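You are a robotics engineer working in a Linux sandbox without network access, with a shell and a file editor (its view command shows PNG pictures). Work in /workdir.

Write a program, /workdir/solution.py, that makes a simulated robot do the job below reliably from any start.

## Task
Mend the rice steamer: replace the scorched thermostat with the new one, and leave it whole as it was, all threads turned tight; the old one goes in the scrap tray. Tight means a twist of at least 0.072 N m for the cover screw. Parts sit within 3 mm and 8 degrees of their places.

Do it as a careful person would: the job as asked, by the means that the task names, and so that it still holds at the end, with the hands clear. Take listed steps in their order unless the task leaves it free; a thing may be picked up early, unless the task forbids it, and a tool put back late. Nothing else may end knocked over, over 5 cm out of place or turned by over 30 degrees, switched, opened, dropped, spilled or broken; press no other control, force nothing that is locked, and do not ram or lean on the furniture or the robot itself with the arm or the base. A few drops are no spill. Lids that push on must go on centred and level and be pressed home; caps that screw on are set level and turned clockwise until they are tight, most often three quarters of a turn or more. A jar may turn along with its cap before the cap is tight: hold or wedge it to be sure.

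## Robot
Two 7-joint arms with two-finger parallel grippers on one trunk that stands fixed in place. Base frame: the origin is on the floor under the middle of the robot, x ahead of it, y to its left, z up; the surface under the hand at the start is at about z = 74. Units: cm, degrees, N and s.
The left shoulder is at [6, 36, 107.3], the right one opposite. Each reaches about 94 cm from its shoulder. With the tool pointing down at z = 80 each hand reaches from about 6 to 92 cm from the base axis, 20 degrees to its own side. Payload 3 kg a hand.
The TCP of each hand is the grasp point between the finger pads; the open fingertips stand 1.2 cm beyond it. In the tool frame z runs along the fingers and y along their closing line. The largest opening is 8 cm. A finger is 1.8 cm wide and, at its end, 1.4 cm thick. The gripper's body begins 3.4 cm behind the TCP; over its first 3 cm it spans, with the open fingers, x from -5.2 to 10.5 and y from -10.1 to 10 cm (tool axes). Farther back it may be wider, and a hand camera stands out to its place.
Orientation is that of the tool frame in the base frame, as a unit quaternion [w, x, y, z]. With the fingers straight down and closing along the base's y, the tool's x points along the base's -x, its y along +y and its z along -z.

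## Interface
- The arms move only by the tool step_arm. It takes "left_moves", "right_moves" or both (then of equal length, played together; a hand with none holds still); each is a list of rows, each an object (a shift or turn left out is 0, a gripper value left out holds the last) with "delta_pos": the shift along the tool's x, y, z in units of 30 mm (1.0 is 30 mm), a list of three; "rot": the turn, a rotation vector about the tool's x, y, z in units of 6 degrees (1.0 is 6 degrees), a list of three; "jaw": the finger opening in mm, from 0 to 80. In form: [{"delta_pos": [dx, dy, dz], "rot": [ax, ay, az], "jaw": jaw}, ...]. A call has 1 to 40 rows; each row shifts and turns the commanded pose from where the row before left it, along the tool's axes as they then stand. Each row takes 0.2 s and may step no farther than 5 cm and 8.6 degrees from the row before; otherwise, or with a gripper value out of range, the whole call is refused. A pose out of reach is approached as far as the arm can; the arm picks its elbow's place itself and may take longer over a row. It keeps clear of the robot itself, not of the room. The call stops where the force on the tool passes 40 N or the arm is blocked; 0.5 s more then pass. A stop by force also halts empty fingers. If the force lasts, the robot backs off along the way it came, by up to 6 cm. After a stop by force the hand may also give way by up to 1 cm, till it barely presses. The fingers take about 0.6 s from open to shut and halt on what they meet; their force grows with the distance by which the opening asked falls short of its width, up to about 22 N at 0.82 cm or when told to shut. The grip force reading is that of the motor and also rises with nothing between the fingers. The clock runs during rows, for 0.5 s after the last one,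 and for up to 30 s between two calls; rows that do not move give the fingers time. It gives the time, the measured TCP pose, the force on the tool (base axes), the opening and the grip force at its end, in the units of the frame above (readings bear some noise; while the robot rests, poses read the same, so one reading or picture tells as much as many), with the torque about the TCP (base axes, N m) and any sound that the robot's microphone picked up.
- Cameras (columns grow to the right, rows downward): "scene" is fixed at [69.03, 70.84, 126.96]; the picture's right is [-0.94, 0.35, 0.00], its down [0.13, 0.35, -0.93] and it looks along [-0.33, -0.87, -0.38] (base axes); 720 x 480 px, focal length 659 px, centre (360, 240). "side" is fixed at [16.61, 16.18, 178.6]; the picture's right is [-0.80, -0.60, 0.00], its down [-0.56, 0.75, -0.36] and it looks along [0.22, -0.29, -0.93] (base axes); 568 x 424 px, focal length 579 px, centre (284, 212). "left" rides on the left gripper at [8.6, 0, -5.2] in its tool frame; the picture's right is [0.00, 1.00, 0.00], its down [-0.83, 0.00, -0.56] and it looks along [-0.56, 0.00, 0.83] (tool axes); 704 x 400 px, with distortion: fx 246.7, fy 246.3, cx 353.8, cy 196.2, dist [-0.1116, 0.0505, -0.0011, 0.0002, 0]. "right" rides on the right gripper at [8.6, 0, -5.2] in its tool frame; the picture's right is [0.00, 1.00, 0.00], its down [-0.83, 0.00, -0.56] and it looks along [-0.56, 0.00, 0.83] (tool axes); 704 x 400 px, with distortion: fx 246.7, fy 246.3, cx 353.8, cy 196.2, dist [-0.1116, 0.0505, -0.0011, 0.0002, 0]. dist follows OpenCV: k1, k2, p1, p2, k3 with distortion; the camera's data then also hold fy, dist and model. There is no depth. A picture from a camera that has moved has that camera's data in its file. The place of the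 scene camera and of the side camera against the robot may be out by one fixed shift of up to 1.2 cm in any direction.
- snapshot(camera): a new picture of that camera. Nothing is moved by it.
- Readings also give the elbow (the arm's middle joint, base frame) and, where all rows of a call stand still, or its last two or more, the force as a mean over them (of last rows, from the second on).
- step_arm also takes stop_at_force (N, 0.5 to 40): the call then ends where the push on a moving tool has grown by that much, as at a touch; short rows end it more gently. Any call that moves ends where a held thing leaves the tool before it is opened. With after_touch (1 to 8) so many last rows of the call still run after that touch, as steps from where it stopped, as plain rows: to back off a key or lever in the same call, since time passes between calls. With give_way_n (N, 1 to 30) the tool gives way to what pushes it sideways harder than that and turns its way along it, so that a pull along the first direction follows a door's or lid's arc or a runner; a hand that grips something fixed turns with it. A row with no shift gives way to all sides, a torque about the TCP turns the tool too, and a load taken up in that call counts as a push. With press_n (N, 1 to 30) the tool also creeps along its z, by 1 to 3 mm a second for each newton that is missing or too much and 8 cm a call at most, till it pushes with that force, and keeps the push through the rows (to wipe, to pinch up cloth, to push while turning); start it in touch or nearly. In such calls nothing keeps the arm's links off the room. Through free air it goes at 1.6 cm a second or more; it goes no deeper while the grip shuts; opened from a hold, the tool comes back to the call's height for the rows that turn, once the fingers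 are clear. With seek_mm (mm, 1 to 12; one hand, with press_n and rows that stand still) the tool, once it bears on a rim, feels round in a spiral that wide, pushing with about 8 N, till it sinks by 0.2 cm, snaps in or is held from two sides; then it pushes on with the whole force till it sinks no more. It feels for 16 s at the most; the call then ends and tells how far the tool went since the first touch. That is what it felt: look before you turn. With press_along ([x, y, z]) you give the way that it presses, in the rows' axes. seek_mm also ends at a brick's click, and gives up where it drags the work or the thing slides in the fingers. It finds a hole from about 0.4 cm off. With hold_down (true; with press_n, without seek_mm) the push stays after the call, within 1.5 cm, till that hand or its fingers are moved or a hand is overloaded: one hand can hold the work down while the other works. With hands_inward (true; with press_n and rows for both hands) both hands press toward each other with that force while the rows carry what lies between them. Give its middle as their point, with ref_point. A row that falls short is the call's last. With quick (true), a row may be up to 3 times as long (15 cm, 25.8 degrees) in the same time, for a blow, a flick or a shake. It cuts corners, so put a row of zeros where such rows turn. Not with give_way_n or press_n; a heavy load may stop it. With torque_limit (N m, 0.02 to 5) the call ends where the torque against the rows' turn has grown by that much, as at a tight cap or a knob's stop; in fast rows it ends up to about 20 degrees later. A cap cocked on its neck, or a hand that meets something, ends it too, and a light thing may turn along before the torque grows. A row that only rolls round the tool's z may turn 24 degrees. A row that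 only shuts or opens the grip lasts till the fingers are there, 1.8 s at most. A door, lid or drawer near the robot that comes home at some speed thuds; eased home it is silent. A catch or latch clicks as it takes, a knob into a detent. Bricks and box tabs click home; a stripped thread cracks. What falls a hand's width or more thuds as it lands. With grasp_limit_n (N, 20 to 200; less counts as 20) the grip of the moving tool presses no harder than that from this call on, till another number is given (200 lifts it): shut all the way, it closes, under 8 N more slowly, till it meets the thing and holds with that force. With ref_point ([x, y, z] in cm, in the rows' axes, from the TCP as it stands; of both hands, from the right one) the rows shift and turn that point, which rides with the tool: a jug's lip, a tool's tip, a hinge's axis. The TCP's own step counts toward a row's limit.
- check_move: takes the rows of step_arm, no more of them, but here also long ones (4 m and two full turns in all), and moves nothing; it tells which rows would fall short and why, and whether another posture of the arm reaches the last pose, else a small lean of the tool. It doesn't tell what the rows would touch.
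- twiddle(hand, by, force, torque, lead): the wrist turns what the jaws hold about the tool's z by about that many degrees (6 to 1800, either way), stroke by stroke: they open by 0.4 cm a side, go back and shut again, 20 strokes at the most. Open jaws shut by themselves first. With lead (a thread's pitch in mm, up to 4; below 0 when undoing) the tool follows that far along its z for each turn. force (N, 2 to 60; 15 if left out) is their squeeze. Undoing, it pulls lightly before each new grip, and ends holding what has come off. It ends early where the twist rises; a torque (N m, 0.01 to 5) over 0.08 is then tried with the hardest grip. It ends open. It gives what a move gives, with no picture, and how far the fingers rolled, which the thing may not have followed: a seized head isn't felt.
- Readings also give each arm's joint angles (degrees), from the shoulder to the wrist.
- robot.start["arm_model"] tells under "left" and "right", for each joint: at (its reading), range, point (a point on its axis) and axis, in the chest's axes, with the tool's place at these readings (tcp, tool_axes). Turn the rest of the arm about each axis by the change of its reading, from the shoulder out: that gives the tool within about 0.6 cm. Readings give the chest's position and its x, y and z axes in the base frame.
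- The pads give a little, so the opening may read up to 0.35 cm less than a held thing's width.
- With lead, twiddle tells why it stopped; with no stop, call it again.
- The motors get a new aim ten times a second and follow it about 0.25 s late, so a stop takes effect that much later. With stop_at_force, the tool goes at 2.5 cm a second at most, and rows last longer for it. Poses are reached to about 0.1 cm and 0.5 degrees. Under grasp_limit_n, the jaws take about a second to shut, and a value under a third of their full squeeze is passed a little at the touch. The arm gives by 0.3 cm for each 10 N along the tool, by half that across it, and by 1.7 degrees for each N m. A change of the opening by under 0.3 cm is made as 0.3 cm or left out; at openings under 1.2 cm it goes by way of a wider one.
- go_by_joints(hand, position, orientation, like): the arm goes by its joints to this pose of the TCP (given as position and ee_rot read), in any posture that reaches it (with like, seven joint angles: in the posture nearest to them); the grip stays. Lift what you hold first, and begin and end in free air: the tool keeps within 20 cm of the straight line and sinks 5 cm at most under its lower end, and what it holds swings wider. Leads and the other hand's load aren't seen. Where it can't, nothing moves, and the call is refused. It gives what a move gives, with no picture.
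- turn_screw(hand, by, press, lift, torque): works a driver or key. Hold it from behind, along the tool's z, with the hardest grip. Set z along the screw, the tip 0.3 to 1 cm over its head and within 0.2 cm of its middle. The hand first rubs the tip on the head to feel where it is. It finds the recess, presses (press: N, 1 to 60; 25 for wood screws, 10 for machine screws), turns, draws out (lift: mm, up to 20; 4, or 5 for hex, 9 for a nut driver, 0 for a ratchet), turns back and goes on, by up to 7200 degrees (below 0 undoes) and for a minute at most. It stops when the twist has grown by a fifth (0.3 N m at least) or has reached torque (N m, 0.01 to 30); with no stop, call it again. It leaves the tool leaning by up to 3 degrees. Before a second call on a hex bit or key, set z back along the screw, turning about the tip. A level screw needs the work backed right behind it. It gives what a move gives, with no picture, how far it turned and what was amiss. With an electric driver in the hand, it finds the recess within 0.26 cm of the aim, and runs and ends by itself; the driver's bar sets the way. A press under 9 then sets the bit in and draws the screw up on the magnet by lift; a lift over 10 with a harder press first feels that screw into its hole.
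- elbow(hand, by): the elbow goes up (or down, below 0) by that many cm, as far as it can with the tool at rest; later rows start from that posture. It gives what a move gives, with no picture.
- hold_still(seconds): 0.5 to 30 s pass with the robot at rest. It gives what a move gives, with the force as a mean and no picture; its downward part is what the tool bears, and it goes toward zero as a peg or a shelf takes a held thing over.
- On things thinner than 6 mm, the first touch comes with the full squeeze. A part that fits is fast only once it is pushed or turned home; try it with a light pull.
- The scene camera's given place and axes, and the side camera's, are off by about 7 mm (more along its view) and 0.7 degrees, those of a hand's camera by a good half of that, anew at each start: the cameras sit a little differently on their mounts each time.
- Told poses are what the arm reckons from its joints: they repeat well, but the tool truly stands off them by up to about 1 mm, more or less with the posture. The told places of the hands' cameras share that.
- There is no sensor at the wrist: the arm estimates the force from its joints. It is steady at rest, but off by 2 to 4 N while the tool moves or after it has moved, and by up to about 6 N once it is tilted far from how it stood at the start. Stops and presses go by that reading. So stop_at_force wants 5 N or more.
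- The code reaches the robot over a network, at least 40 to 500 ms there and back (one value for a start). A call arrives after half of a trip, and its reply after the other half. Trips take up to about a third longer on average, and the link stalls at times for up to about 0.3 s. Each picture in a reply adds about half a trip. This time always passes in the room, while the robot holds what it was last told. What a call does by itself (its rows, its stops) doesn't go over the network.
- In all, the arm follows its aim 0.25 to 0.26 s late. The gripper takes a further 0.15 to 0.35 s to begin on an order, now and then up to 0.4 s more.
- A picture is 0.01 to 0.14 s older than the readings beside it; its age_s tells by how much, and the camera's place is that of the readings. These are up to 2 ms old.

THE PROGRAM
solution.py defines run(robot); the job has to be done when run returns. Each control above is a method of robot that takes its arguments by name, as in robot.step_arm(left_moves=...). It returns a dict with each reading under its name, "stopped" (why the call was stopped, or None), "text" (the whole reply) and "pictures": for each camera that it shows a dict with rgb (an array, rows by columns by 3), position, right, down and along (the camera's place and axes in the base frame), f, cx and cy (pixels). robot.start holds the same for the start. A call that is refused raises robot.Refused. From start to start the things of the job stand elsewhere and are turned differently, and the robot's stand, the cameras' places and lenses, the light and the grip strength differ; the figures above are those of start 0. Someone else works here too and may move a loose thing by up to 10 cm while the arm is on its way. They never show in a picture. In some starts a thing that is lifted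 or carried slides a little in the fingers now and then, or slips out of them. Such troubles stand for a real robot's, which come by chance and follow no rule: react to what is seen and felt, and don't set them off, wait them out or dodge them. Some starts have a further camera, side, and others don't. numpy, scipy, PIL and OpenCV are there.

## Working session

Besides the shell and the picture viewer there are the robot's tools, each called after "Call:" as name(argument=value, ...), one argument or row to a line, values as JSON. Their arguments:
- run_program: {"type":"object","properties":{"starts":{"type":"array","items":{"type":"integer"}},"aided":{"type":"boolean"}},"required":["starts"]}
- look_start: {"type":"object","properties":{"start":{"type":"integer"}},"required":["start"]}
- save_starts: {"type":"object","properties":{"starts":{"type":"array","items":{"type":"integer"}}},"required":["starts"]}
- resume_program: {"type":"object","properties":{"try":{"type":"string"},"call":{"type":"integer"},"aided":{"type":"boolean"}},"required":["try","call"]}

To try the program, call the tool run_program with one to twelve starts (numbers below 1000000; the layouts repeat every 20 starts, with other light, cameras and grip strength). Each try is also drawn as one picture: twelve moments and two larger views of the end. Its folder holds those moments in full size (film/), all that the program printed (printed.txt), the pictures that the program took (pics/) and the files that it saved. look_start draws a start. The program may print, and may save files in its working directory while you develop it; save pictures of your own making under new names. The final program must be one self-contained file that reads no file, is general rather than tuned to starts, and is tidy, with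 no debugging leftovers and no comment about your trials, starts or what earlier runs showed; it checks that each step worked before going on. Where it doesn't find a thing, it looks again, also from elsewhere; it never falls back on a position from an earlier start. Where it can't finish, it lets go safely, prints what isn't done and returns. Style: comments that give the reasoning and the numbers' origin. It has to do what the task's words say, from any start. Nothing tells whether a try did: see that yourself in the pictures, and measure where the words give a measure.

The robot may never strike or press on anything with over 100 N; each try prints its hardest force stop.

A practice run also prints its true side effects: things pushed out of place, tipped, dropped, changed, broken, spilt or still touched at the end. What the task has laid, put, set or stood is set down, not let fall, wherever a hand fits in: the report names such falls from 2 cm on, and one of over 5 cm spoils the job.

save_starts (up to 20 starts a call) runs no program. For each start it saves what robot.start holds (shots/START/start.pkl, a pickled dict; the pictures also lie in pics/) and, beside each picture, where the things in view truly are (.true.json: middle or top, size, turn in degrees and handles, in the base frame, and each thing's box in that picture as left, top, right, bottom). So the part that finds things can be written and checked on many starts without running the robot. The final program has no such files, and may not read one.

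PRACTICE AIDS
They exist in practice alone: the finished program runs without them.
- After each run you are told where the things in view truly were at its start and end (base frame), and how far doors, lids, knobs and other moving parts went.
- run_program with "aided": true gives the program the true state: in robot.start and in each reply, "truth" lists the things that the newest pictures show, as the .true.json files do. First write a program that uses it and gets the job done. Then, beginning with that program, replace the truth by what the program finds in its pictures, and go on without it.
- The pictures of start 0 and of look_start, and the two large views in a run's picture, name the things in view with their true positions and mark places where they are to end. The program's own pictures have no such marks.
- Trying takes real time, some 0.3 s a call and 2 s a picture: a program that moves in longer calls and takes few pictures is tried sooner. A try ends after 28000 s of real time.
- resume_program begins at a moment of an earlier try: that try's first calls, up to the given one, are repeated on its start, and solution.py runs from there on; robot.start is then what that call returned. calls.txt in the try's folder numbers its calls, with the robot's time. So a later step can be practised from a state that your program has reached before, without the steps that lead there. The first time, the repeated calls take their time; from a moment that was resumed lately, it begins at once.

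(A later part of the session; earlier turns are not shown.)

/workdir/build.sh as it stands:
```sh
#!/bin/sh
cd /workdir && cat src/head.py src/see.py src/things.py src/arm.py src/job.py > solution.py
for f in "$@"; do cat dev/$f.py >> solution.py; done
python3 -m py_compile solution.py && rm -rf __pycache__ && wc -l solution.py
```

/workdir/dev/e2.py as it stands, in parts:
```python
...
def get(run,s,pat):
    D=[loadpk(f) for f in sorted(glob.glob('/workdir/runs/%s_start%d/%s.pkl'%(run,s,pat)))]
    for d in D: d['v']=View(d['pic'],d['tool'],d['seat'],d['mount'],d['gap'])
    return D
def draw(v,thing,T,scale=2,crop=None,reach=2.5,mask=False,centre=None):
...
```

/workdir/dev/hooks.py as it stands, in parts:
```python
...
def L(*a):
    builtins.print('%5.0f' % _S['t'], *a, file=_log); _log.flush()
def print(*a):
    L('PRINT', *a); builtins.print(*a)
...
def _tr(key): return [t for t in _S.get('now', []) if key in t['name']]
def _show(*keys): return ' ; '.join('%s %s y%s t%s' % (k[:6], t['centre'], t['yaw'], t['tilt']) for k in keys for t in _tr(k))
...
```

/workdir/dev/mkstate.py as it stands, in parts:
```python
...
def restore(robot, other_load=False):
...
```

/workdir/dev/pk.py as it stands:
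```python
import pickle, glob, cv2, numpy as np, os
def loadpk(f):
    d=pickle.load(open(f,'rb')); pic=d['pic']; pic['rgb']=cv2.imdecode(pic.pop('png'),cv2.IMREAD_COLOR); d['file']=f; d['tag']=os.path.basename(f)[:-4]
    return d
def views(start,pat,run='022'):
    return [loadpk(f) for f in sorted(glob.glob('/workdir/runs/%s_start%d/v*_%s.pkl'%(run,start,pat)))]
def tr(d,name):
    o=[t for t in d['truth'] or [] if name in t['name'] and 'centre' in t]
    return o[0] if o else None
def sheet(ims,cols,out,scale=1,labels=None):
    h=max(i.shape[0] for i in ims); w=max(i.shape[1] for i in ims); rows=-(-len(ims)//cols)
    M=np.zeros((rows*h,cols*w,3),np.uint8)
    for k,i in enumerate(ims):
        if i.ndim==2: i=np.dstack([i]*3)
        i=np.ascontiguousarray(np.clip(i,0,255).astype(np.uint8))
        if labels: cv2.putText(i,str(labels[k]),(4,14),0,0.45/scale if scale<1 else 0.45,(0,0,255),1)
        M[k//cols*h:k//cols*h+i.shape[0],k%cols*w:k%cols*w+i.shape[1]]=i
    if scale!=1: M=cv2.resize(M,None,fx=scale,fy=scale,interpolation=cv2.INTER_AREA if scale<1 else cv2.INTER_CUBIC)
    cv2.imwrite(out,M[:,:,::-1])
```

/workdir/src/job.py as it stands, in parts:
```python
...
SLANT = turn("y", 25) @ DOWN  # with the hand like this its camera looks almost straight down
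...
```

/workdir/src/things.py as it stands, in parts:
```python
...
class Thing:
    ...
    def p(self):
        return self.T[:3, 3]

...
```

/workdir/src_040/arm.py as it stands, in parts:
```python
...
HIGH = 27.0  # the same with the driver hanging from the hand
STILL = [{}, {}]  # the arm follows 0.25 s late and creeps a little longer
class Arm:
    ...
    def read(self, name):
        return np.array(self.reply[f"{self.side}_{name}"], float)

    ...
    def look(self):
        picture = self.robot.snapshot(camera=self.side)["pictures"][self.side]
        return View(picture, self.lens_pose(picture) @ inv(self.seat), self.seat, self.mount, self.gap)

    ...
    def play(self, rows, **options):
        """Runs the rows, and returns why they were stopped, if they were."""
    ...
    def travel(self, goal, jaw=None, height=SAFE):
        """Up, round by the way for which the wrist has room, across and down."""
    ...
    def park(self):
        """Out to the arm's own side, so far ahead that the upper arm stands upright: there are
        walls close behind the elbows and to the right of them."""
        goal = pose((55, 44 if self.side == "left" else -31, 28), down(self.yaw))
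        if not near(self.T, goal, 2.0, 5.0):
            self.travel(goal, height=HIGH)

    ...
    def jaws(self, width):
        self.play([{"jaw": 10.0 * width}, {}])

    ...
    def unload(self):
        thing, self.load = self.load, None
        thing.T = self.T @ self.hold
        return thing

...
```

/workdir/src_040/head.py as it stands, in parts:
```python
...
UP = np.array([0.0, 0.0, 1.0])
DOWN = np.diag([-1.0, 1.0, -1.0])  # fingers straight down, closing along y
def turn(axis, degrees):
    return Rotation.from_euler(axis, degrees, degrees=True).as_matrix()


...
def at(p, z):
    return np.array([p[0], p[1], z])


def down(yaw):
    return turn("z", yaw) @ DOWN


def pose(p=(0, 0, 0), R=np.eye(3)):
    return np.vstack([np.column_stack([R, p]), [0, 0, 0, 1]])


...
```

```bash
cd /workdir && grep -n "STEP scrap_old" runs/041_start162/log.txt | head -1 && awk '/STEP scrap_old/{f=1} f' runs/041_start162/log.txt | grep -v UNWIND | cut -c1-260 | head -70
```

```text
518:  672 STEP scrap_old [] floors 75.22 75.18
  672 STEP scrap_old [] floors 75.22 75.18
  673     r scrap_old/pick/jaws n2 [ 55.06 -30.97  27.93] y-0.1 F [-1.8 -0.7 -1.1] Tz 0.03 gap 4.79 J[15 -7 -9] J7 7.0 E[ 11 -36 140]    
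  675     r pick/hover/travel n4 [ 55.06 -30.96  27.93] y0.3 F [-1.8 -0.6 -1. ] Tz -0.02 gap 4.79 J[15 -7 -9] J7 6.5 E[ 11 -36 140]    
  678     r hover/travel/move n14 [47.74 13.26 22.14] y0.3 F [-1.6 -1.3  0. ] Tz -0.02 gap 4.79 J[41 23 10] J7 52.0 E[ 20 -22 133]    
  680     r hover/travel/move n4 [47.99 13.3  17.92] y0.3 F [-1.7 -0.8 -0.2] Tz 0.06 gap 4.79 J[41 26  9] J7 52.8 E[ 21 -21 132]    
  680    LOOK v058_r_scrap-old_spot drift 0.022
  680   SPOT old thermostat [47.94 13.19 10.  ] y0.3 l0.0 moved 0.12 [0.73, 0.73, 0.16, 0.15, 0.2, 0.07, 0.13] 0.2s scorch [47.9, 13.3, 87.1] y-90.0 t0
  683     r lift/grasp/move n3 [47.93 13.16 14.82] y0.5 F [-1.8 -0.8  0.7] Tz -0.01 gap 4.79 J[41 29  9] J7 52.8 E[ 22 -20 131]    
  684     r grasp/settle/move n3 [47.98 13.21 14.84] y0.5 F [-2.  -1.1  0.7] Tz -0.05 gap 4.79 J[41 29  9] J7 52.8 E[ 22 -20 131]    
  686     r lift/grasp/move n7 [47.88 13.21 12.48] y0.3 F [-1.7 -1.1  0.6] Tz 0.12 gap 4.79 J[42 31  8] J7 53.6 E[ 22 -20 130]    
  687     r grasp/settle/move n3 [47.93 13.17 12.34] y-0.1 F [-1.5 -1.5  0.5] Tz 0.06 gap 4.79 J[42 31  8] J7 53.5 E[ 23 -20 130]    
  689     r grasp/close/jaws n2 [47.93 13.17 12.34] y-0.1 F [-1.4 -1.3  0.4] Tz 0.1 gap 3.81 J[42 31  8] J7 53.5 E[ 23 -20 130]    
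  690     r grasp/close/jaws n2 [47.93 13.18 12.34] y-0.1 F [-1.5 -1.5  0.5] Tz 0.09 gap 3.67 J[42 31  8] J7 53.5 E[ 23 -20 130]    
  691     r lift/grasp/close n1 [47.93 13.18 12.34] y-0.1 F [-1.6 -1.5  0.5] Tz 0.09 gap 3.67 J[42 31  8] J7 53.5 E[ 23 -20 130]    
  693     r scrap_old/pick/lift n5 [47.92 13.18 13.1 ] y-0.1 F [-1.6 -1.7  0.5] Tz -0.16 gap 3.67 J[42 30  9] J7 53.4 E[ 22 -20 130]  scorch [47.9, 13.3, 87.9] y-90.0 t0  
  695     r pick/lift/move n5 [47.93 13.19 15.4 ] y-0.1 F [-1.9 -1.4 -0.3] Tz -0.11 gap 3.67 J[41 28  9] J7 53.2 E[ 22 -20 131]  scorch [47.9, 13.3, 90.2] y-90.0 t0  
  696     r scrap_old/hover/travel n5 [47.92 13.13 22.04] y-0.2 F [-1.1 -0.7 -0.2] Tz 0.02 gap 0.0 J[41 23 10] J7 52.4 E[ 20 -22 133]   STOP in row 4 the held thing left the tool; the commanded pose is now the measured  
  696 PRINT Trying again: the old thermostat slipped out of the fingers.
  698     r scrap_old/pick/jaws n2 [47.92 13.14 22.03] y-0.1 F [-1.  -0.7 -0.2] Tz 0.01 gap 4.83 J[41 23 10] J7 52.4 E[ 20 -22 133]    
  698    LOOK v059_r_scrap-old_spot drift 0.032
  698   SPOT old thermostat [47.87 13.19 10.  ] y-0.2 l0.0 moved 0.08 [0.42, 0.29, 0.16, 0.3, 0.44, 0.17, 0.16] 0.2s scorch [48.4, 14.1, 87.1] y148.0 t90
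  700     r pick/hover/travel n4 [47.84 13.19 22.03] y-0.1 F [-0.8 -0.7 -0.1] Tz 0.03 gap 4.83 J[41 23 10] J7 52.5 E[ 20 -22 133]    
  701     r hover/travel/move n4 [47.92 13.12 17.86] y-0.1 F [-2.4 -0.9  1. ] Tz -0.01 gap 4.83 J[41 26  9] J7 52.9 E[ 21 -21 132]    
  701    LOOK v060_r_scrap-old_spot drift 0.040
  701   MISS old thermostat [47.87 13.19 10.  ] y-0.2 l0.0 moved 0.00 [0.35, 0.25, 0.39, 0.15, 0.12, 0.36, 0.14, 0.14, 0.08, 0.16, 0.1] 0.2s scorch [48.4, 14.1, 87.1] y148.0 t90
  703     r hover/find/travel n6 [47.93 13.19 27.04] y-0.1 F [-1.2 -0.5 -0.9] Tz -0.11 gap 4.83 J[40 20 10] J7 52.0 E[ 19 -23 134]    
  705     r find/travel/move n6 [53.84 13.18 27.98] y-0.4 F [-1.9 -0.8 -0.3] Tz -0.04 gap 4.83 J[34 43 12] J7 43.7 E[ 28 -19 125]    
  705    LOOK v061_r_scrap-old_spot drift 0.056
  705   SPOT old thermostat [47.89 13.17 10.  ] y-0.2 l0.0 moved 0.03 [0.46, 0.25, 0.2, 0.35, 0.25, 0.27, 0.26] 0.2s scorch [48.4, 14.1, 87.1] y148.0 t90
  708     r pick/hover/travel n4 [53.84 13.18 27.98] y-0.4 F [-1.9 -0.8 -0.3] Tz -0.03 gap 4.83 J[34 43 12] J7 43.7 E[ 28 -19 125]    
  711     r hover/travel/move n6 [47.87 13.23 22.05] y0.1 F [-1.8 -1.1  0.8] Tz 0.02 gap 4.83 J[42 23  9] J7 52.1 E[ 20 -22 133]    
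  712     r hover/travel/move n4 [47.88 13.14 17.82] y-0.3 F [-1.9 -1.  -0.6] Tz 0.01 gap 4.83 J[42 26  9] J7 53.0 E[ 21 -21 132]    
  715     r lift/grasp/move n3 [47.86 13.16 14.9 ] y-0.5 F [-1.5 -0.7  0.3] Tz 0.07 gap 4.83 J[42 28  8] J7 53.3 E[ 22 -20 131]    
  716     r grasp/settle/move n3 [47.85 13.16 14.9 ] y-0.5 F [-1.6 -0.7  0.2] Tz 0.09 gap 4.83 J[42 28  8] J7 53.3 E[ 22 -20 131]    
  718     r lift/grasp/move n8 [48.01 13.17 12.34] y0.1 F [-1.8 -1.1 -0.7] Tz 0.1 gap 4.83 J[42 31  8] J7 53.6 E[ 22 -20 130]    
  720     r grasp/settle/move n3 [47.85 13.21 12.42] y0.1 F [-1.4 -1.7 -0.6] Tz 0.04 gap 4.83 J[42 31  8] J7 53.2 E[ 22 -20 130]    
  721     r grasp/close/jaws n2 [47.86 13.21 12.42] y-0.3 F [-1.5 -1.7 -0.8] Tz 0.05 gap 3.81 J[42 31  8] J7 53.7 E[ 22 -20 130]    
  723     r grasp/close/jaws n2 [47.58 13.36 12.54] y-0.2 F [-7.3  0.1  1.6] Tz -0.01 gap 2.48 J[42 31  8] J7 53.7 E[ 22 -20 130]    
  724     r lift/grasp/close n1 [47.6  13.37 12.54] y-0.3 F [-8.1 -2.   1.9] Tz -0.02 gap 2.48 J[42 31  8] J7 53.8 E[ 22 -19 130]    
  726     r lift/grasp/jaws n2 [47.49 13.39 12.55] y-0.5 F [-1.1 -1.1 -1.4] Tz 0.01 gap 4.79 J[42 31  8] J7 54.1 E[ 22 -20 130]    
  728     r lift/grasp/move n5 [48.27 13.07 17.74] y0.1 F [-1.  -1.1 -0.4] Tz -0.04 gap 4.79 J[41 26  9] J7 52.3 E[ 21 -21 132]    
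  728 PRINT Trying again: the fingers did not close on the old thermostat.
  729     r scrap_old/pick/jaws n2 [48.27 13.07 17.72] y0.1 F [-0.9 -1.2 -0.4] Tz -0.04 gap 4.79 J[41 26  9] J7 52.3 E[ 21 -21 132]    
  730     r pick/hover/travel n4 [47.96 13.15 17.87] y-0.3 F [-0.7 -0.7 -0.7] Tz -0.01 gap 4.79 J[42 26  9] J7 53.0 E[ 21 -21 132]    
  730    LOOK v062_r_scrap-old_spot drift 0.030
  730   MISS old thermostat [47.89 13.17 10.  ] y-0.2 l0.0 moved 0.00 [0.34, 0.14, 0.38, 0.33, 0.15, 0.34, 0.14, 0.14, 0.09, 0.13, 0.19] 0.2s scorch [48.4, 14.4, 87.1] y156.0 t90
  733     r hover/find/travel n6 [47.87 13.19 26.96] y0.1 F [-1.7 -0.4 -0.7] Tz -0.13 gap 4.79 J[41 20 10] J7 51.8 E[ 19 -23 134]    
  735     r find/travel/move n6 [53.91 13.1  28.01] y-0.1 F [-1.6 -1.3  0.6] Tz -0.12 gap 4.79 J[34 43 12] J7 43.2 E[ 28 -19 125]    
  735    LOOK v063_r_scrap-old_spot drift 0.050
  735   SPOT old thermostat [47.9  13.13 10.  ] y-0.2 l0.0 moved 0.04 [0.48, 0.21, 0.35, 0.21, 0.24, 0.22, 0.23] 0.2s scorch [48.4, 14.4, 87.1] y156.0 t90
  738     r pick/hover/travel n4 [53.91 13.1  28.02] y-0.1 F [-1.5 -1.4  0.6] Tz -0.14 gap 4.79 J[34 43 12] J7 43.2 E[ 28 -19 125]    
  741     r hover/travel/move n6 [47.9  13.18 22.05] y-0.3 F [-0.3  0.6 -0.1] Tz -0.04 gap 4.79 J[42 23  8] J7 52.3 E[ 20 -22 133]    
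  742     r hover/travel/move n4 [47.88 13.12 17.85] y-0.3 F [-1.8 -0.7 -1. ] Tz 0.0 gap 4.79 J[42 26  8] J7 52.7 E[ 21 -21 132]    
  744     r lift/grasp/move n3 [47.88 13.11 14.89] y-0.3 F [-1.5 -1.5  0.6] Tz -0.07 gap 4.79 J[43 28  8] J7 53.4 E[ 22 -20 131]    
  746     r grasp/settle/move n3 [47.96 13.19 14.89] y-0.3 F [-1.6 -1.8  0.8] Tz -0.1 gap 4.79 J[42 29  8] J7 53.0 E[ 22 -20 131]    
  748     r lift/grasp/move n8 [47.94 13.09 12.39] y0.2 F [-1.1 -0.7  0.8] Tz 0.08 gap 4.79 J[42 31  8] J7 52.8 E[ 23 -19 130]    
  749     r grasp/settle/move n3 [47.85 13.15 12.36] y-0.3 F [-0.9 -0.6  0.4] Tz -0.02 gap 4.79 J[43 31  7] J7 53.8 E[ 22 -19 130]    
  750     r grasp/close/jaws n2 [47.85 13.15 12.35] y-0.3 F [-0.9 -0.7  0.5] Tz 0.0 gap 3.81 J[43 31  7] J7 53.8 E[ 22 -19 130]    
  752     r grasp/close/jaws n2 [47.47 13.39 12.5 ] y-0.1 F [-8.3  1.7  2.2] Tz -0.01 gap 2.45 J[43 31  8] J7 53.8 E[ 22 -19 130]    
  753     r lift/grasp/close n1 [47.49 13.43 12.49] y-0.3 F [-10.2  -4.8   4.9] Tz -0.09 gap 2.45 J[43 31  7] J7 54.2 E[ 22 -19 130]    
  755     r lift/grasp/jaws n2 [47.37 13.42 12.49] y-0.3 F [-1.2 -1.3 -0.4] Tz 0.0 gap 4.79 J[43 31  8] J7 54.3 E[ 22 -19 130]    
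  757     r lift/grasp/move n5 [48.34 13.02 17.72] y-0.3 F [-2.3 -1.  -1.3] Tz -0.09 gap 4.79 J[42 26  8] J7 52.4 E[ 21 -21 132]    
  757 PRINT Trying again: the fingers did not close on the old thermostat.
  758     r scrap_old/pick/jaws n2 [48.34 13.02 17.7 ] y-0.3 F [-2.3 -1.1 -1.4] Tz -0.11 gap 4.79 J[42 26  8] J7 52.4 E[ 21 -21 132]    
  759     r pick/hover/travel n4 [47.97 13.19 17.83] y-0.3 F [-2.  -1.7 -1.9] Tz 0.0 gap 4.79 J[42 26  8] J7 52.7 E[ 21 -21 132]    
  759    LOOK v064_r_scrap-old_spot drift 0.030
  759   MISS old thermostat [47.9  13.13 10.  ] y-0.2 l0.0 moved 0.00 [0.36, 0.19, 0.39, 0.38, 0.09, 0.36, 0.16, 0.16, 0.13, 0.09, 0.12] 0.3s scorch [48.5, 14.2, 87.1] y158.0 t90
  762     r hover/find/travel n6 [47.87 13.14 27.03] y0.2 F [-1.  -1.4 -0.4] Tz -0.03 gap 4.79 J[42 19  9] J7 51.4 E[ 19 -23 134]    
  764     r find/travel/move n6 [53.93 13.04 27.94] y0.1 F [-1.4 -1.7  0.3] Tz -0.06 gap 4.79 J[34 42 11] J7 42.8 E[ 28 -19 125]    
  764    LOOK v065_r_scrap-old_spot drift 0.038
```

```bash
cd /workdir && for f in runs/0[2-4]*_start*/printed.txt; do grep -H "slipped\|swung" $f; done | sed 's/runs\///; s/\/printed.txt//' | cut -c1-150; ls -d runs/0[2-4]*_start* | wc -l; grep -l "held thing left" runs/*/log.txt runs/*/printed.txt 2>/dev/null | head -40
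```

```text
026_start6:Trying again: the cover slipped out of the fingers.
031_start122:Trying again: the cover slipped out of the fingers.
031_start131:Trying again: the screwdriver slipped out of the fingers.
031_start131:Trying again: the lever slipped out of the fingers.
033_start133:Trying again: the lever slipped out of the fingers.
033_start135:Trying again: the old thermostat slipped out of the fingers.
033_start138:Trying again: the lever slipped out of the fingers.
033_start146:Trying again: the lever slipped out of the fingers.
033_start146:Trying again: the old thermostat slipped out of the fingers.
033_start146:Trying again: the new thermostat slipped out of the fingers.
038_start146:Trying again: the screwdriver slipped out of the fingers.
041_start146:Trying again: the screwdriver slipped out of the fingers.
041_start162:Trying again: the old thermostat slipped out of the fingers.
114
runs/026_start6/log.txt
runs/031_start122/log.txt
runs/031_start131/log.txt
runs/033_start133/log.txt
runs/033_start135/log.txt
runs/033_start138/log.txt
runs/033_start146/log.txt
runs/038_start146/log.txt
runs/041_start146/log.txt
runs/041_start162/log.txt
runs/009_start0/printed.txt
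runs/022_start1/printed.txt
runs/022_start3/printed.txt
runs/022_start8/printed.txt
```

```bash
cd /workdir && cat > dev/t_side.py <<'EOF'
exec(open('/workdir/dev/e2.py').read())
D=get('041',162,'v0[56]*_r_scrap-old_spot')[:4]
ims=[draw(d['v'],None,pose((48,13.3,11)),scale=3,crop=(230,200)) for d in D]
cv2.imwrite('/workdir/pics/side1.png',np.vstack([np.hstack(ims[:2]),np.hstack(ims[2:4])])[...,::-1])
print(tr(D[2],'scorch'))
EOF
python3 dev/t_side.py
```

```text
{'name': 'scorched thermostat', 'centre': [48.4, 14.1, 87.1], 'size': [3.8, 3.8, 3.9], 'yaw': 148.0, 'tilt': 90, 'foot_top_z': [84.5, 89.8]}
```

View /workdir/pics/side1.png

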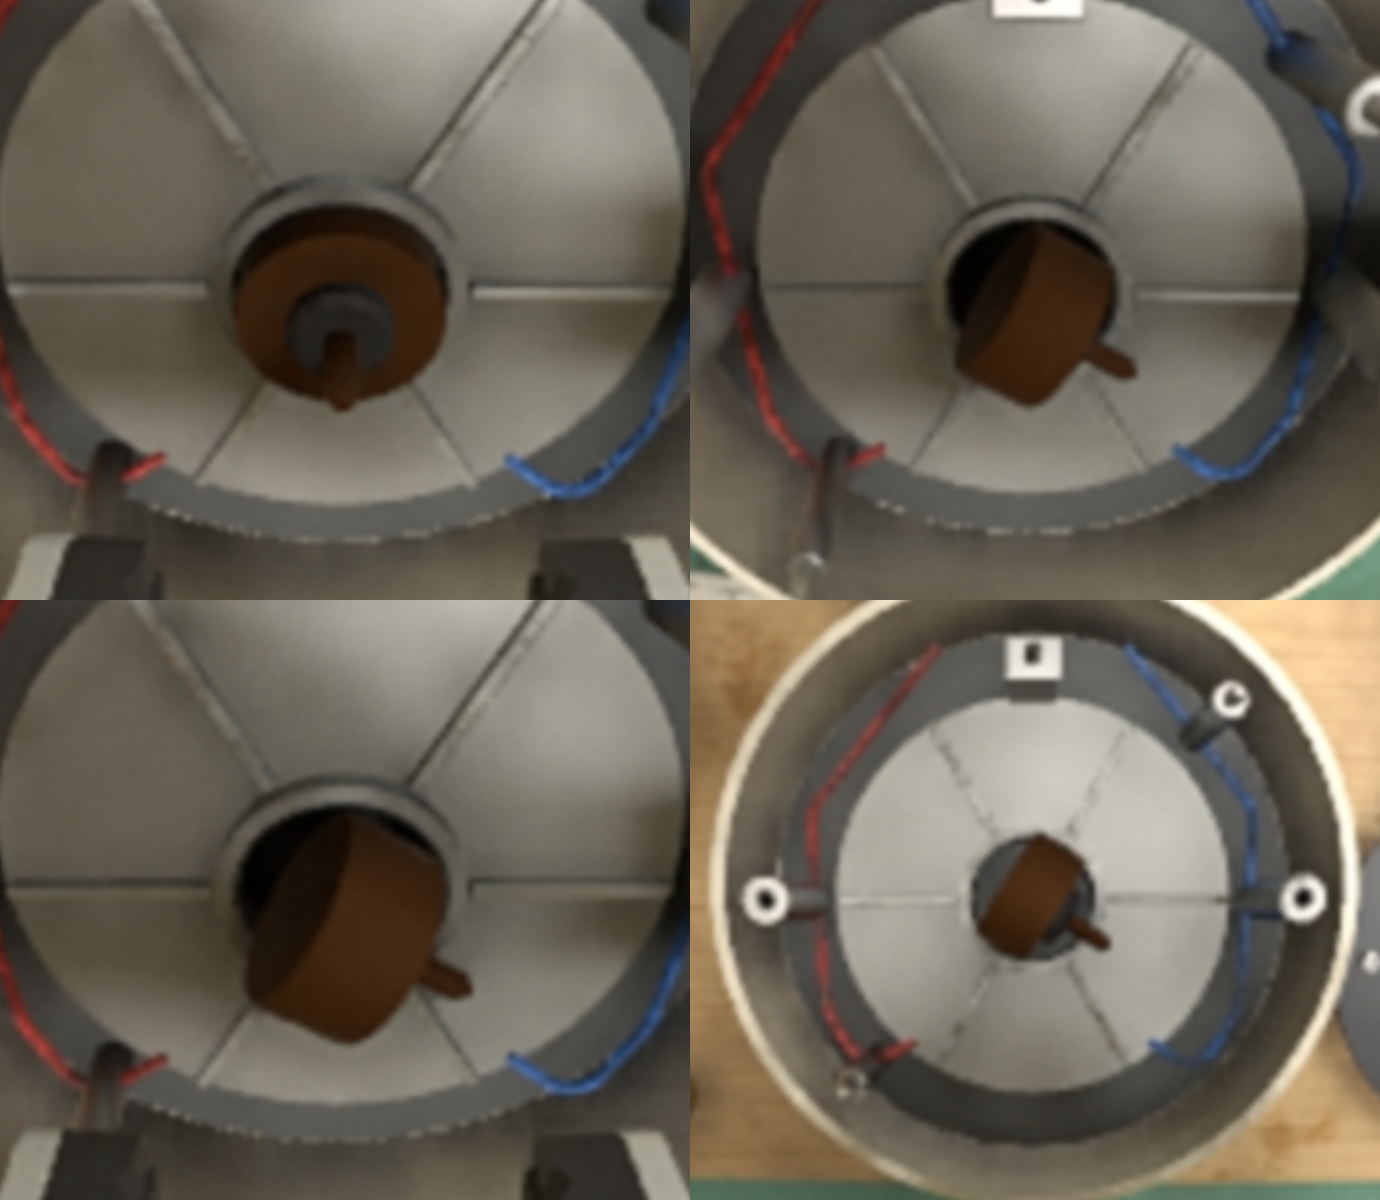

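```bash
cd /workdir && for r in 026_start6 031_start122 031_start131 033_start133 033_start135 033_start138 033_start146 038_start146 041_start146; do echo "== $r: $(tail -n 1 runs/$r/printed.txt | cut -c1-90)"; grep -B1 -A14 "held thing left" runs/$r/log.txt | grep "held thing left\|SPOT\|MISS" | sed 's/ F \[.*E\[[^]]*\]//; s/STOP.*//' | cut -c1-200; done
```

```text
== 026_start6: The steamer is mended.
  491     l pick/lift/move n5 [57.9  13.54 19.31] y-0.0 F [ 0.1 -0.2  1.3] Tz 0.06 gap 2.95 J7 26.3   
  495   SPOT cover [57.91 13.64 14.92] y0.2 l0.1 moved 0.12 [0.96] 0.1s bottom [57.9, 13.6, 90.7] y-90.0 t0
== 031_start122: The steamer is mended.
  856     l pick/lift/move n5 [50.14 37.07  5.72] y0.5   
  861   SPOT steamer [47.89 13.49 14.6 ] y0.2 l0.0 moved 0.01 [0.84, 0.1, 0.03, 0.84, 0.06, 0.72, 0.68] 0.5s upturn [46.9, 13.5, 82.9] y-90.0 t0
  868   SPOT cover [50.06 37.18  1.28] y0.1 l0.1 moved 0.11 [0.94] 0.2s bottom [50.1, 37.2, 77.1] y-90.0 t0
== 031_start131: The steamer is mended.
  120     r fetch_driver/hand_over/travel n13 [36.73 -7.78 14.04] y88.8   
  124   SPOT screwdriver [ 36.83 -12.04   0.71] y-88.5 l7.0 moved 2.47 [0.22, 0.22, 0.18, 0.25, 0.29, 0.29, 0.29, 0.65, 0.17, 0.26, 0.29, 0.14, 0.22] 0.9s driver [36.5, -7.5, 76.8] y-90.0 t22
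  129   SPOT screwdriver [ 36.83 -12.06   0.71] y-88.7 l7.0 moved 0.03 [0.74, 0.69, 0.14, 0.25, 0.12, 0.2, 0.29] 0.6s driver [36.5, -7.5, 76.8] y-90.0 t22
  576     r set_aside/set_down/touch n22 [ 55.58 -28.31   2.38] y0.3   
  580   SPOT lever [ 55.85 -28.24   0.  ] y0.1 l0.0 moved 0.07 [0.93] 0.0s lever [55.9, -28.4, 75.8] y-90.0 t0
== 033_start133: The steamer is mended.
  513     r pick/lift/move n5 [54.52  8.61 17.5 ] y-0.0   
  516   SPOT lever [54.65  8.63 13.  ] y-0.3 l0.0 moved 0.12 [0.72, 0.72, 0.46, 0.48, 0.32, 0.45, 0.27] 0.6s lever [54.6, 8.5, 88.8] y-90.0 t0
== 033_start135: The steamer is mended.
  601     r pick/lift/move n5 [52.94  3.51 15.45] y-0.2   
  604   SPOT old thermostat [52.99  3.55 10.  ] y-0.2 l0.0 moved 0.05 [0.76, 0.76, 0.15, 0.15, 0.16, 0.12, 0.14] 0.2s scorch [52.9, 3.5, 87.1] y-90.0 t0
== 033_start138: The steamer is mended.
  493     r set_aside/set_down/travel n13 [ 60.34 -21.79  22.06] y-0.3   
  498   SPOT lever [ 59.7  -17.86   0.  ] y0.0 l0.0 moved 4.02 [0.0, 0.0, 0.0, 0.0, 0.0, 0.0, 0.0, 0.93, 0.75, 0.62, 0.61, 0.58, 0.57] 1.2s lever [59.7, -18.0, 75.8] y-90.0 t0
  503   SPOT lever [ 59.75 -17.86   0.  ] y-0.1 l0.0 moved 0.05 [0.99] 0.1s lever [59.7, -18.0, 75.8] y-90.0 t0
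== 033_start146: Stopped: the right hand was stopped on its way. Not done: seat the new thermostat; put bac
  584     r set_aside/set_down/travel n13 [ 59.02 -10.88  21.97] y0.3   
  589   SPOT lever [58.38 -6.69  0.  ] y1.0 l0.0 moved 4.28 [0.06, 0.0, 0.06, 0.01, 0.0, 0.06, 0.06, 0.86, 0.67, 0.54, 0.54, 0.49, 0.52] 1.3s lever [58.6, -6.7, 75.8] y-89.0 t0
  595   SPOT lever [58.35 -6.68  0.  ] y0.9 l0.0 moved 0.03 [0.88] 0.1s lever [58.6, -6.7, 75.8] y-89.0 t0
  674     r scrap_old/hover/travel n11 [56.16  9.44 21.99] y0.5   
  679   SPOT old thermostat [57.73 13.44 10.  ] y0.5 l0.0 moved 4.31 [0.12, 0.11, 0.22, 0.1, 0.12, 0.77, 0.14, 0.2, 0.12, 0.09, 0.19] 0.3s scorch [57.9, 13.4, 87.1] y-92.0 t0
  684   SPOT old thermostat [57.68 13.4  10.  ] y0.5 l0.0 moved 0.06 [0.82, 0.82, 0.13, 0.15, 0.09, 0.08, 0.16] 0.2s scorch [57.9, 13.4, 87.1] y-92.0 t0
  743     r hover/travel/move n4 [57.84 13.4  17.88] y-0.2   
  746   MISS new thermostat [57.83 13.4  10.  ] y-0.2 l0.0 moved 0.00 [0.44, 0.21, 0.44, 0.19, 0.14, 0.18, 0.08, 0.13, 0.11, 0.19, 0.19] 0.3s new th [57.9, 13.4, 87.1] y-104.0 t0
  754   MISS new thermostat [57.83 13.4  10.  ] y-0.2 l0.0 moved 0.00 [0.44, 0.21, 0.44, 0.26, 0.12, 0.08, 0.15, 0.15, 0.21, 0.09, 0.15] 0.3s new th [57.9, 13.4, 87.1] y-104.0 t0
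== 038_start146: Stopped: the screwdriver cannot be found. Not done: undo the first screw; undo the second 
  478     l make_way/park/travel n10 [57.75 20.93 26.34] y176.8   
  482   MISS screwdriver [57.69 21.14  0.75] y-5.7 l7.0 moved 0.00 [0.0, 0.0, 0.0, 0.0, 0.0, 0.0, 0.0, 0.08, 0.13, 0.29, 0.13, 0.27, 0.08] 0.8s driver [43.8, 24.3, 76.1] y158.0 t154
  488   MISS screwdriver [57.69 21.14  0.75] y-5.7 l7.0 moved 0.00 [0.07, 0.03, 0.07, 0.06, 0.07, 0.07, 0.07, 0.21, 0.24, 0.23, 0.09, 0.26, 0.29] 1.0s driver [43.8, 24.3, 76.1] y158.0 t154
  490   MISS screwdriver [57.69 21.14  0.75] y-5.7 l7.0 moved 0.00 [0.07, 0.02, 0.07, 0.06, 0.02, 0.06, 0.07, 0.22, 0.25, 0.09, 0.21, 0.27, 0.25] 1.0s driver [43.8, 24.3, 76.1] y158.0 t154
  493   MISS screwdriver [57.69 21.14  0.75] y-5.7 l7.0 moved 0.00 [0.06, 0.02, 0.05, 0.05, 0.02, 0.06, 0.06, 0.24, 0.23, 0.24, 0.21, 0.26, 0.08] 0.9s driver [43.8, 24.3, 76.1] y158.0 t154
== 041_start146: The steamer is mended.
  540     r set_down/travel/move n7 [41.55  2.05  6.28] y89.8   
  542   SPOT screwdriver [41.73 -1.48  0.68] y-90.5 l7.0 moved 1.78 [0.2, 0.56, 0.61, 0.13, 0.22, 0.13, 0.21, 0.21] 0.9s driver [42.0, 3.2, 76.8] y-90.0 t0
  545   SPOT screwdriver [41.74 -1.46  0.68] y-90.8 l7.0 moved 0.02 [0.65, 0.23, 0.11, 0.16, 0.66, 0.12, 0.13] 0.6s driver [42.0, 3.2, 76.8] y-90.0 t0
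```

```bash
cd /workdir && for s in 104 166; do echo "== $s"; grep -B16 -A16 "did not close on the lever" runs/041_start$s/log.txt | grep -v UNWIND | sed 's/ J\[.*E\[[^]]*\]//' | cut -c1-220; done
```

```text
== 104
  749     l make_way/park/travel n6 [57.92 13.39 26.99] y-90.5 F [-0.2  0.6 -2.3] Tz 0.01 gap 4.18    
  752     l park/travel/move n10 [54.87 43.99 28.19] y-90.3 F [ 1.  -0.6  0.4] Tz -0.02 gap 4.18    
  753     r put_in/pick/jaws n2 [ 55.09 -30.88  28.1 ] y-0.0 F [-1.5  1.6 -1.4] Tz -0.01 gap 1.6    
  755     r pick/hover/travel n4 [ 55.09 -30.88  28.1 ] y-0.0 F [-1.5  1.6 -1.3] Tz 0.0 gap 1.6    
  757     r hover/travel/move n6 [ 60.63 -18.48  22.01] y-0.5 F [-0.4  0.  -2.1] Tz -0.03 gap 1.6    
  759     r hover/travel/move n6 [ 60.67 -18.46   6.97] y-0.1 F [-0.3  1.2 -2.3] Tz -0.11 gap 1.6    
  759    LOOK v061_r_put-in_spot drift 0.027
  759   SPOT lever [ 60.86 -18.44   0.  ] y-0.1 l0.0 moved 0.00 [0.97] 0.1s lever [60.8, -18.4, 75.8] y-90.0 t0
  761     r lift/grasp/move n3 [ 60.7  -18.48   4.13] y-0.1 F [-1.9  0.  -1.6] Tz 0.09 gap 1.6    
  762     r grasp/settle/move n3 [ 60.65 -18.36   4.  ] y-0.1 F [-1.1  0.3 -1.7] Tz 0.11 gap 1.6    
  764     r lift/grasp/move n7 [ 60.69 -18.51   1.59] y-0.1 F [-0.5  0.2 -0.9] Tz 0.09 gap 1.6    
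  765     r grasp/settle/move n3 [ 60.6  -18.45   1.49] y-0.1 F [-0.3  0.3 -1.4] Tz 0.03 gap 1.6    
  767     r grasp/close/jaws n2 [ 60.6  -18.45   1.49] y-0.1 F [-0.3  0.3 -1.3] Tz 0.02 gap 0.0    
  768     r lift/grasp/close n1 [ 60.6  -18.45   1.49] y-0.1 F [-0.2  0.3 -1.3] Tz 0.03 gap 0.0    
  769     r lift/grasp/jaws n2 [ 60.6  -18.45   1.49] y-0.1 F [-0.3  0.3 -1.3] Tz 0.03 gap 1.6    
  770     r lift/grasp/move n5 [ 60.73 -18.43   7.  ] y-0.1 F [-0.7  0.8 -1.6] Tz -0.02 gap 1.6    
  770 PRINT Trying again: the fingers did not close on the lever.
  772     r put_in/pick/jaws n2 [ 60.73 -18.43   6.99] y-0.1 F [-0.6  0.8 -1.8] Tz -0.01 gap 1.6    
  773     r pick/hover/travel n4 [ 60.67 -18.43   7.08] y-0.1 F [-0.7  1.2 -1.7] Tz 0.06 gap 1.6    
  773    LOOK v062_r_put-in_spot drift 0.022
  773   SPOT lever [ 60.78 -10.52   0.  ] y14.7 l0.0 moved 7.92 [0.0, 0.0, 0.0, 0.0, 0.0, 0.0, 0.0, 1.0, 0.77, 0.54, 0.56, 0.57, 0.58] 1.0s lever [60.7, -10.5, 75.8] y-75.0 t0
  776     r pick/hover/travel n7 [ 60.68 -18.44  22.02] y14.5 F [-1.3 -0.2 -1.6] Tz -0.06 gap 1.6    
  778     r hover/travel/move n4 [ 60.57 -10.57  21.97] y14.8 F [-0.6 -0.2 -1.5] Tz 0.04 gap 1.6    
  779     r hover/travel/move n6 [ 60.5  -10.57   7.11] y14.8 F [-1.7  0.2 -1. ] Tz 0.13 gap 1.6    
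  779    LOOK v063_r_put-in_spot drift 0.037
  779   SPOT lever [ 60.77 -10.57   0.  ] y14.6 l0.0 moved 0.05 [1.0] 0.0s lever [60.7, -10.5, 75.8] y-75.0 t0
  782     r lift/grasp/move n3 [ 60.59 -10.7    4.  ] y14.3 F [-1.6  0.1 -1.5] Tz 0.18 gap 1.6    
  783     r grasp/settle/move n3 [ 60.62 -10.59   4.01] y14.8 F [-1.1 -1.  -1.5] Tz 0.13 gap 1.6    
  785     r lift/grasp/move n7 [ 60.51 -10.61   1.58] y14.5 F [-1.2 -0.5 -1. ] Tz 0.07 gap 1.6    
  786     r grasp/settle/move n3 [ 60.6  -10.66   1.6 ] y14.5 F [-1.8  0.1 -1. ] Tz 0.11 gap 1.6    
  788     r grasp/close/jaws n2 [ 60.6  -10.64   1.59] y14.5 F [-1.9  0.5 -1.9] Tz 0.27 gap 0.53    
  788     r lift/grasp/close n1 [ 60.6  -10.64   1.59] y14.5 F [-2.   0.5 -1.9] Tz 0.27 gap 0.53    
  790     r put_in/pick/lift n5 [ 60.6  -10.65   2.35] y14.5 F [-2.3 -0.3 -1.9] Tz 0.16 gap 0.53  lever [60.7, -10.6, 76.6] y-75.0 t1  
== 166
  899     l make_way/park/travel n6 [57.95 13.65 27.03] y-89.9 F [-1.1 -0.1  1.1] Tz -0.1 gap 4.17    
  902     l park/travel/move n10 [55.1  44.   27.94] y-90.2 F [-2.1  0.5  2.1] Tz -0.06 gap 4.17    
  904     r put_in/pick/jaws n2 [ 54.84 -30.94  28.09] y-0.3 F [-0.5  1.3 -1.3] Tz 0.17 gap 1.65    
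  905     r pick/hover/travel n4 [ 54.84 -30.94  28.09] y0.2 F [-0.7  0.9 -1.2] Tz 0.15 gap 1.65    
  907     r hover/travel/move n6 [ 60.52 -18.06  22.01] y0.1 F [-0.2  0.4 -0.4] Tz -0.01 gap 1.65    
  909     r hover/travel/move n6 [ 60.56 -18.13   7.06] y0.1 F [-2.1  1.1 -0.9] Tz 0.09 gap 1.65    
  909    LOOK v059_r_put-in_spot drift 0.029
  909   SPOT lever [ 60.74 -18.11   0.  ] y0.2 l0.0 moved 0.02 [0.99] 0.0s lever [60.8, -18.2, 75.8] y-90.0 t0
  912     r lift/grasp/move n3 [ 60.57 -18.08   4.08] y0.3 F [-1.3  0.5  0.8] Tz 0.13 gap 1.65    
  914     r grasp/settle/move n3 [ 60.57 -18.08   4.08] y0.3 F [-1.4  0.4  0.7] Tz 0.13 gap 1.65    
  916     r lift/grasp/move n8 [ 60.5  -18.11   1.54] y-0.1 F [-0.8  0.1 -0.9] Tz 0.04 gap 1.65    
  918     r grasp/settle/move n3 [ 60.48 -18.11   1.54] y0.5 F [-1.2  0.3 -0.8] Tz 0.05 gap 1.65    
  920     r grasp/close/jaws n2 [ 60.48 -18.12   1.54] y0.5 F [-1.3  0.3 -0.8] Tz 0.05 gap 0.0    
  921     r lift/grasp/close n1 [ 60.48 -18.12   1.54] y0.5 F [-1.3  0.3 -0.7] Tz 0.04 gap 0.0    
  922     r lift/grasp/jaws n2 [ 60.48 -18.12   1.54] y0.5 F [-1.2  0.3 -0.8] Tz 0.05 gap 1.61    
  924     r lift/grasp/move n5 [ 60.59 -18.14   7.03] y-0.1 F [-0.4 -0.2 -0.8] Tz -0.03 gap 1.61    
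  924 PRINT Trying again: the fingers did not close on the lever.
  926     r put_in/pick/jaws n2 [ 60.59 -18.14   7.03] y-0.1 F [-0.4 -0.3 -0.9] Tz -0.03 gap 1.61    
  928     r pick/hover/travel n4 [ 60.59 -18.14   7.03] y0.5 F [-0.7 -0.4 -1.2] Tz 0.01 gap 1.61    
  928    LOOK v060_r_put-in_spot drift 0.023
  928   SPOT lever [ 65.68 -12.33   0.  ] y-3.1 l0.0 moved 7.60 [0.01, 0.01, 0.01, 0.0, 0.01, 0.01, 0.01, 1.0, 0.83, 0.53, 0.51, 0.58, 0.57] 0.9s lever [65.7, -12.5, 75.8] y-93.0 t0
  931     r pick/hover/travel n7 [ 60.46 -18.14  21.99] y-3.1 F [-1.1  0.  -0.3] Tz 0.11 gap 1.61    
  933     r hover/travel/move n4 [ 65.57 -12.32  22.03] y-3.0 F [ 0.4  0.1 -1. ] Tz 0.12 gap 1.61    
  935     r hover/travel/move n6 [ 65.42 -12.35   7.03] y-3.4 F [-0.2  0.5 -1.5] Tz 0.05 gap 1.61    
  935    LOOK v061_r_put-in_spot drift 0.055
  935   SPOT lever [ 65.63 -12.33   0.  ] y-3.1 l0.0 moved 0.05 [0.92] 0.0s lever [65.7, -12.5, 75.8] y-93.0 t0
  938     r lift/grasp/move n3 [ 65.47 -12.37   4.07] y-3.0 F [ 0.4  0.  -0.9] Tz 0.08 gap 1.61    
  940     r grasp/settle/move n3 [ 65.43 -12.22   4.12] y-3.0 F [-0.3 -0.8 -1.3] Tz 0.11 gap 1.61    
  942     r lift/grasp/move n8 [ 65.43 -12.41   1.54] y-3.6 F [-0.7  0.5 -1. ] Tz 0.05 gap 1.61    
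  944     r grasp/settle/move n3 [ 65.41 -12.3    1.54] y-3.0 F [-0.9  0.  -0.8] Tz 0.03 gap 1.61    
  945     r grasp/close/jaws n2 [ 65.41 -12.3    1.55] y-3.0 F [-0.6  0.2 -0.4] Tz 0.05 gap 0.53    
  946     r lift/grasp/close n1 [ 65.41 -12.3    1.55] y-3.0 F [-0.8  0.2 -0.3] Tz 0.04 gap 0.53    
  948     r put_in/pick/lift n5 [ 65.38 -12.32   2.28] y-3.0 F [-0.5  0.2 -1.4] Tz 0.01 gap 0.53  lever [65.6, -12.4, 76.5] y-93.0 t0  
```

```bash
cd /workdir && cat dev/mkstate.py; echo ----; cat dev/x7.py; echo ----; cat dev/x6.py; ls runs/041_start165 | head -100 | tr '\n' ' '; grep -n "snapshot" runs/041_start165/calls.txt | sed -n 50,64p | cut -c1-120; grep -n "snapshot" runs/041_start162/calls.txt | sed -n 57,60p | cut -c1-120
```

```text
# usage: mkstate.py RUN START PKLPREFIX  -> dev/st.py (restores the job's state for a resumed try)
import sys,glob,pickle,numpy as np
run,s,pre=sys.argv[1],int(sys.argv[2]),sys.argv[3]
F=sorted(glob.glob('/workdir/runs/%s_start%d/v*.pkl'%(run,s))); k=[i for i,f in enumerate(F) if '/'+pre in f][0]
D=[pickle.load(open(f,'rb')) for f in F[:k+1]]
arms={}
for d in D: arms[d['side']]={a:(d[a].tolist() if isinstance(d[a],np.ndarray) else d[a] if d[a] is None or isinstance(d[a],str) else float(d[a])) for a in('seat','mount','floor','hold','load')}
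things={k:(None if T is None else T.tolist()) for k,T in D[-1]['things'].items()}
site=[d['things']['steamer'] for d in D if 'survey' in str(F[D.index(d)] if 0 else '') or d['things']['steamer'] is not None][0][:3,3].tolist()
model=pickle.load(open('/workdir/shots/%d/start.pkl'%(s%20),'rb'))['arm_model']
open('/workdir/dev/st.py','w').write('''
_ST=%r
def _init(self, robot, side):
    self.robot, self.side, self.reply = robot, side, robot.start
    model = _ST['model'][side]
    self.wrist_range = np.array(model["range"][6], float) + [12, -12]
    self.wrist_sense = np.sign(np.dot(model["axis"][6], model["tool_axes"][2]))
    self.shoulder = np.array(model["point"][0][:2])
    a=_ST['arms'][side]; self.floor=a['floor']; self.seat=np.array(a['seat']); self.mount=np.array(a['mount'])
    self.load = self.held_by = None; self.hold=None if a['hold'] is None else np.array(a['hold'])
Arm.__init__=_init
def restore(robot, other_load=False):
    job=Job(robot); _S['job']=job
    for k,T in _ST['things'].items(): getattr(job,k).T=None if T is None else np.array(T)
    job.site=at(_ST['site'],0)
    for arm in (job.left,job.right):
        arm.reply=robot.step_arm(**{arm.side+'_moves':[{}]})
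        n=_ST['arms'][arm.side]['load']
        if n and (arm.side==_ST['last'] or other_load):
            arm.load=[t for t in vars(job).values() if isinstance(t,Thing) and t.name==n][0]
            arm.held_by=BY_HANDLE if n=='screwdriver' and arm.side=='left' else arm.load.grips[0]
    return job
'''%dict(arms=arms,things=things,site=site,model=model,last=D[-1]['side']))
----

def run(robot):
    job = restore(robot); l, r = job.left, job.right
    s = job.screws[0]; s.level = 0.5
    try:
        for sense in (1, -1, -1, 1, -1, -1):
            L('TRY', sense)
            job.stroke(s, sense, 0.4); job.draw_out(sense)
    except Exception:
        L(traceback.format_exc()); builtins.print(traceback.format_exc()[-900:])
    L('END')
----

def _drop(arm, p):
    arm.travel(pose(p, arm.T[:3, :3]))
    load = arm.load; arm.unload(); arm.jaws(arm.held_by.jaw); arm.play(STILL); arm.jaws(0.0)
    L('DROPPED', load.name, p)
def run(robot):
    job = restore(robot); l, r = job.left, job.right
    job.cover.T = job.resting(job.cover)
    for t in (job.lever, job.spring, job.old): t.T = job.steamer.T @ t.seat
    try:
        job.pick(r, job.lever); _drop(r, job.site + (-1.5, -14.0, 18))
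        persist(job.take_out_lever)
        job.pick(l, job.spring); _drop(l, job.site + (0, 0, 21))
        persist(job.take_out_spring)
        _drop(l, job.site + (-8, 13, 22))
        persist(job.scrap_old)
        persist(job.put_in, job.new)
        persist(job.put_back_spring)
        persist(job.put_in, job.lever)
    except Exception:
        L(traceback.format_exc()); builtins.print(traceback.format_exc()[-900:])
    L('END')
calls.txt film film.png log.txt pics printed.txt solution.py v001_r_find-steamer_spot.pkl v002_l_calibrate_spot.pkl v003_l_calibrate_calibrate.pkl v004_l_calibrate_calibrate.pkl v005_l_calibrate_calibrate.pkl v006_l_calibrate_calibrate.pkl v007_l_calibrate_calibrate.pkl v008_l_calibrate_calibrate.pkl v009_l_survey_spot.pkl v010_r_calibrate_spot.pkl v011_r_calibrate_calibrate.pkl v012_r_calibrate_calibrate.pkl v013_r_calibrate_calibrate.pkl v014_r_calibrate_calibrate.pkl v015_r_calibrate_calibrate.pkl v016_r_calibrate_calibrate.pkl v017_r_survey_spot.pkl v018_r_survey_spot.pkl v019_r_survey_spot.pkl v020_r_find-leaflet_spot.pkl v021_r_undo_spot.pkl v022_l_undo_hand_over.pkl v023_l_undo_gauge_driver.pkl v024_l_undo_spot.pkl v025_l_undo_set_tip.pkl v026_l_undo_set_tip.pkl v027_l_undo_set_tip.pkl v028_l_undo_set_tip.pkl v029_l_undo_set_tip.pkl v030_l_undo_set_tip.pkl v031_l_undo_set_tip.pkl v032_l_undo_set_tip.pkl v033_l_undo_set_tip.pkl v034_l_undo_gauge_driver.pkl v035_l_undo_spot.pkl v036_l_undo_set_tip.pkl v037_l_undo_set_tip.pkl v038_l_undo_set_tip.pkl v039_l_undo_set_tip.pkl v040_l_undo_set_tip.pkl v041_l_undo_set_tip.pkl v042_l_undo_set_tip.pkl v043_l_undo_set_tip.pkl v044_l_undo_set_tip.pkl v045_l_undo_set_tip.pkl v046_l_undo_set_tip.pkl v047_r_return-driver_hand_over.pkl v048_r_return-driver_spot.pkl v049_l_take-off-cover_spot.pkl v050_l_take-off-cover_spot.pkl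 v051_r_take-out-lever_spot.pkl v052_r_take-out-lever_spot.pkl v053_l_take-out-spring_spot.pkl v054_r_scrap-old_spot.pkl v055_r_scrap-old_spot.pkl v056_r_scrap-old_spot.pkl v057_r_put-in_spot.pkl v058_r_put-in_spot.pkl v059_r_put-in_seat.pkl v060_l_put-back-spring_spot.pkl v061_r_put-in_spot.pkl v062_r_put-in_spot.pkl v063_r_put-in_check_hold.pkl v064_r_put-in_seat.pkl v065_l_put-back-cover_spot.pkl v066_l_put-back-cover_spot.pkl v067_l_put-back-cover_check_hold.pkl v068_l_put-back-cover_seat.pkl v069_r_tighten_spot.pkl v070_l_tighten_hand_over.pkl v071_l_tighten_gauge_driver.pkl v072_l_tighten_spot.pkl v073_l_tighten_set_tip.pkl v074_l_tighten_set_tip.pkl v075_l_tighten_set_tip.pkl v076_l_tighten_set_tip.pkl v077_l_tighten_set_tip.pkl v078_l_tighten_set_tip.pkl v079_l_tighten_set_tip.pkl v080_l_tighten_set_tip.pkl v081_l_tighten_gauge_driver.pkl v082_l_tighten_spot.pkl v083_l_tighten_set_tip.pkl v084_l_tighten_set_tip.pkl v085_l_tighten_set_tip.pkl v086_l_tighten_set_tip.pkl v087_l_tighten_set_tip.pkl v088_l_tighten_set_tip.pkl v089_l_tighten_set_tip.pkl v090_l_tighten_set_tip.pkl v091_r_return-driver_hand_over.pkl v092_r_return-driver_spot.pkl 306:306 532.2 s snapshot
313:313 544.3 s snapshot
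329:329 571.0 s snapshot
336:336 581.6 s snapshot
352:352 606.9 s snapshot
365:365 626.5 s snapshot
372:372 637.2 s snapshot
377:377 644.2 s snapshot
390:390 663.1 s snapshot
399:399 678.3 s snapshot
406:406 689.7 s snapshot
433:433 732.8 s snapshot
445:445 750.9 s snapshot
446:446 751.1 s snapshot
455:455 765.5 s snapshot
351:351 651.7 s snapshot
367:367 680.0 s snapshot
379:379 697.7 s snapshot
382:382 701.2 s snapshot
```

```bash
cd /workdir && python3 dev/mkstate.py 041 165 v058 && cat > dev/x8.py <<'EOF'

def _views(arm, p, tag):
    _S['tag'] = tag
    for z, R, d in ((22, DOWN, (0, 0)), (28, SLANT, (6, 0)), (28, SLANT, (9, -9)), (p[2] + 8, DOWN, (0, 0)), (p[2] + 8, down(90), (0, 0))):
        arm.travel(pose(at(p[:2] + d, z), R)); arm.look(); L(_show('new th', 'scorch'))
def run(robot):
    job = restore(robot); l, r = job.left, job.right
    try:
        l.park()
        r.travel(pose(job.site + (0, 1.5, 24), down(30) @ turn('y', 80)), height=HIGH)
        r.unload(); r.jaws(4.8); r.play(STILL)
        r.travel(pose(job.site + (0, 0, 26), DOWN)); r.look()
        c = np.array(_tr('new th')[0]['centre']) - r.floor * UP; L(_show('new th'))
        _views(r, at(c, 10), 'side')
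    except Exception:
        L(traceback.format_exc()); builtins.print(traceback.format_exc()[-900:])
    L('END')
EOF
./build.sh hooks st x8
```

```text
1361 solution.py
```

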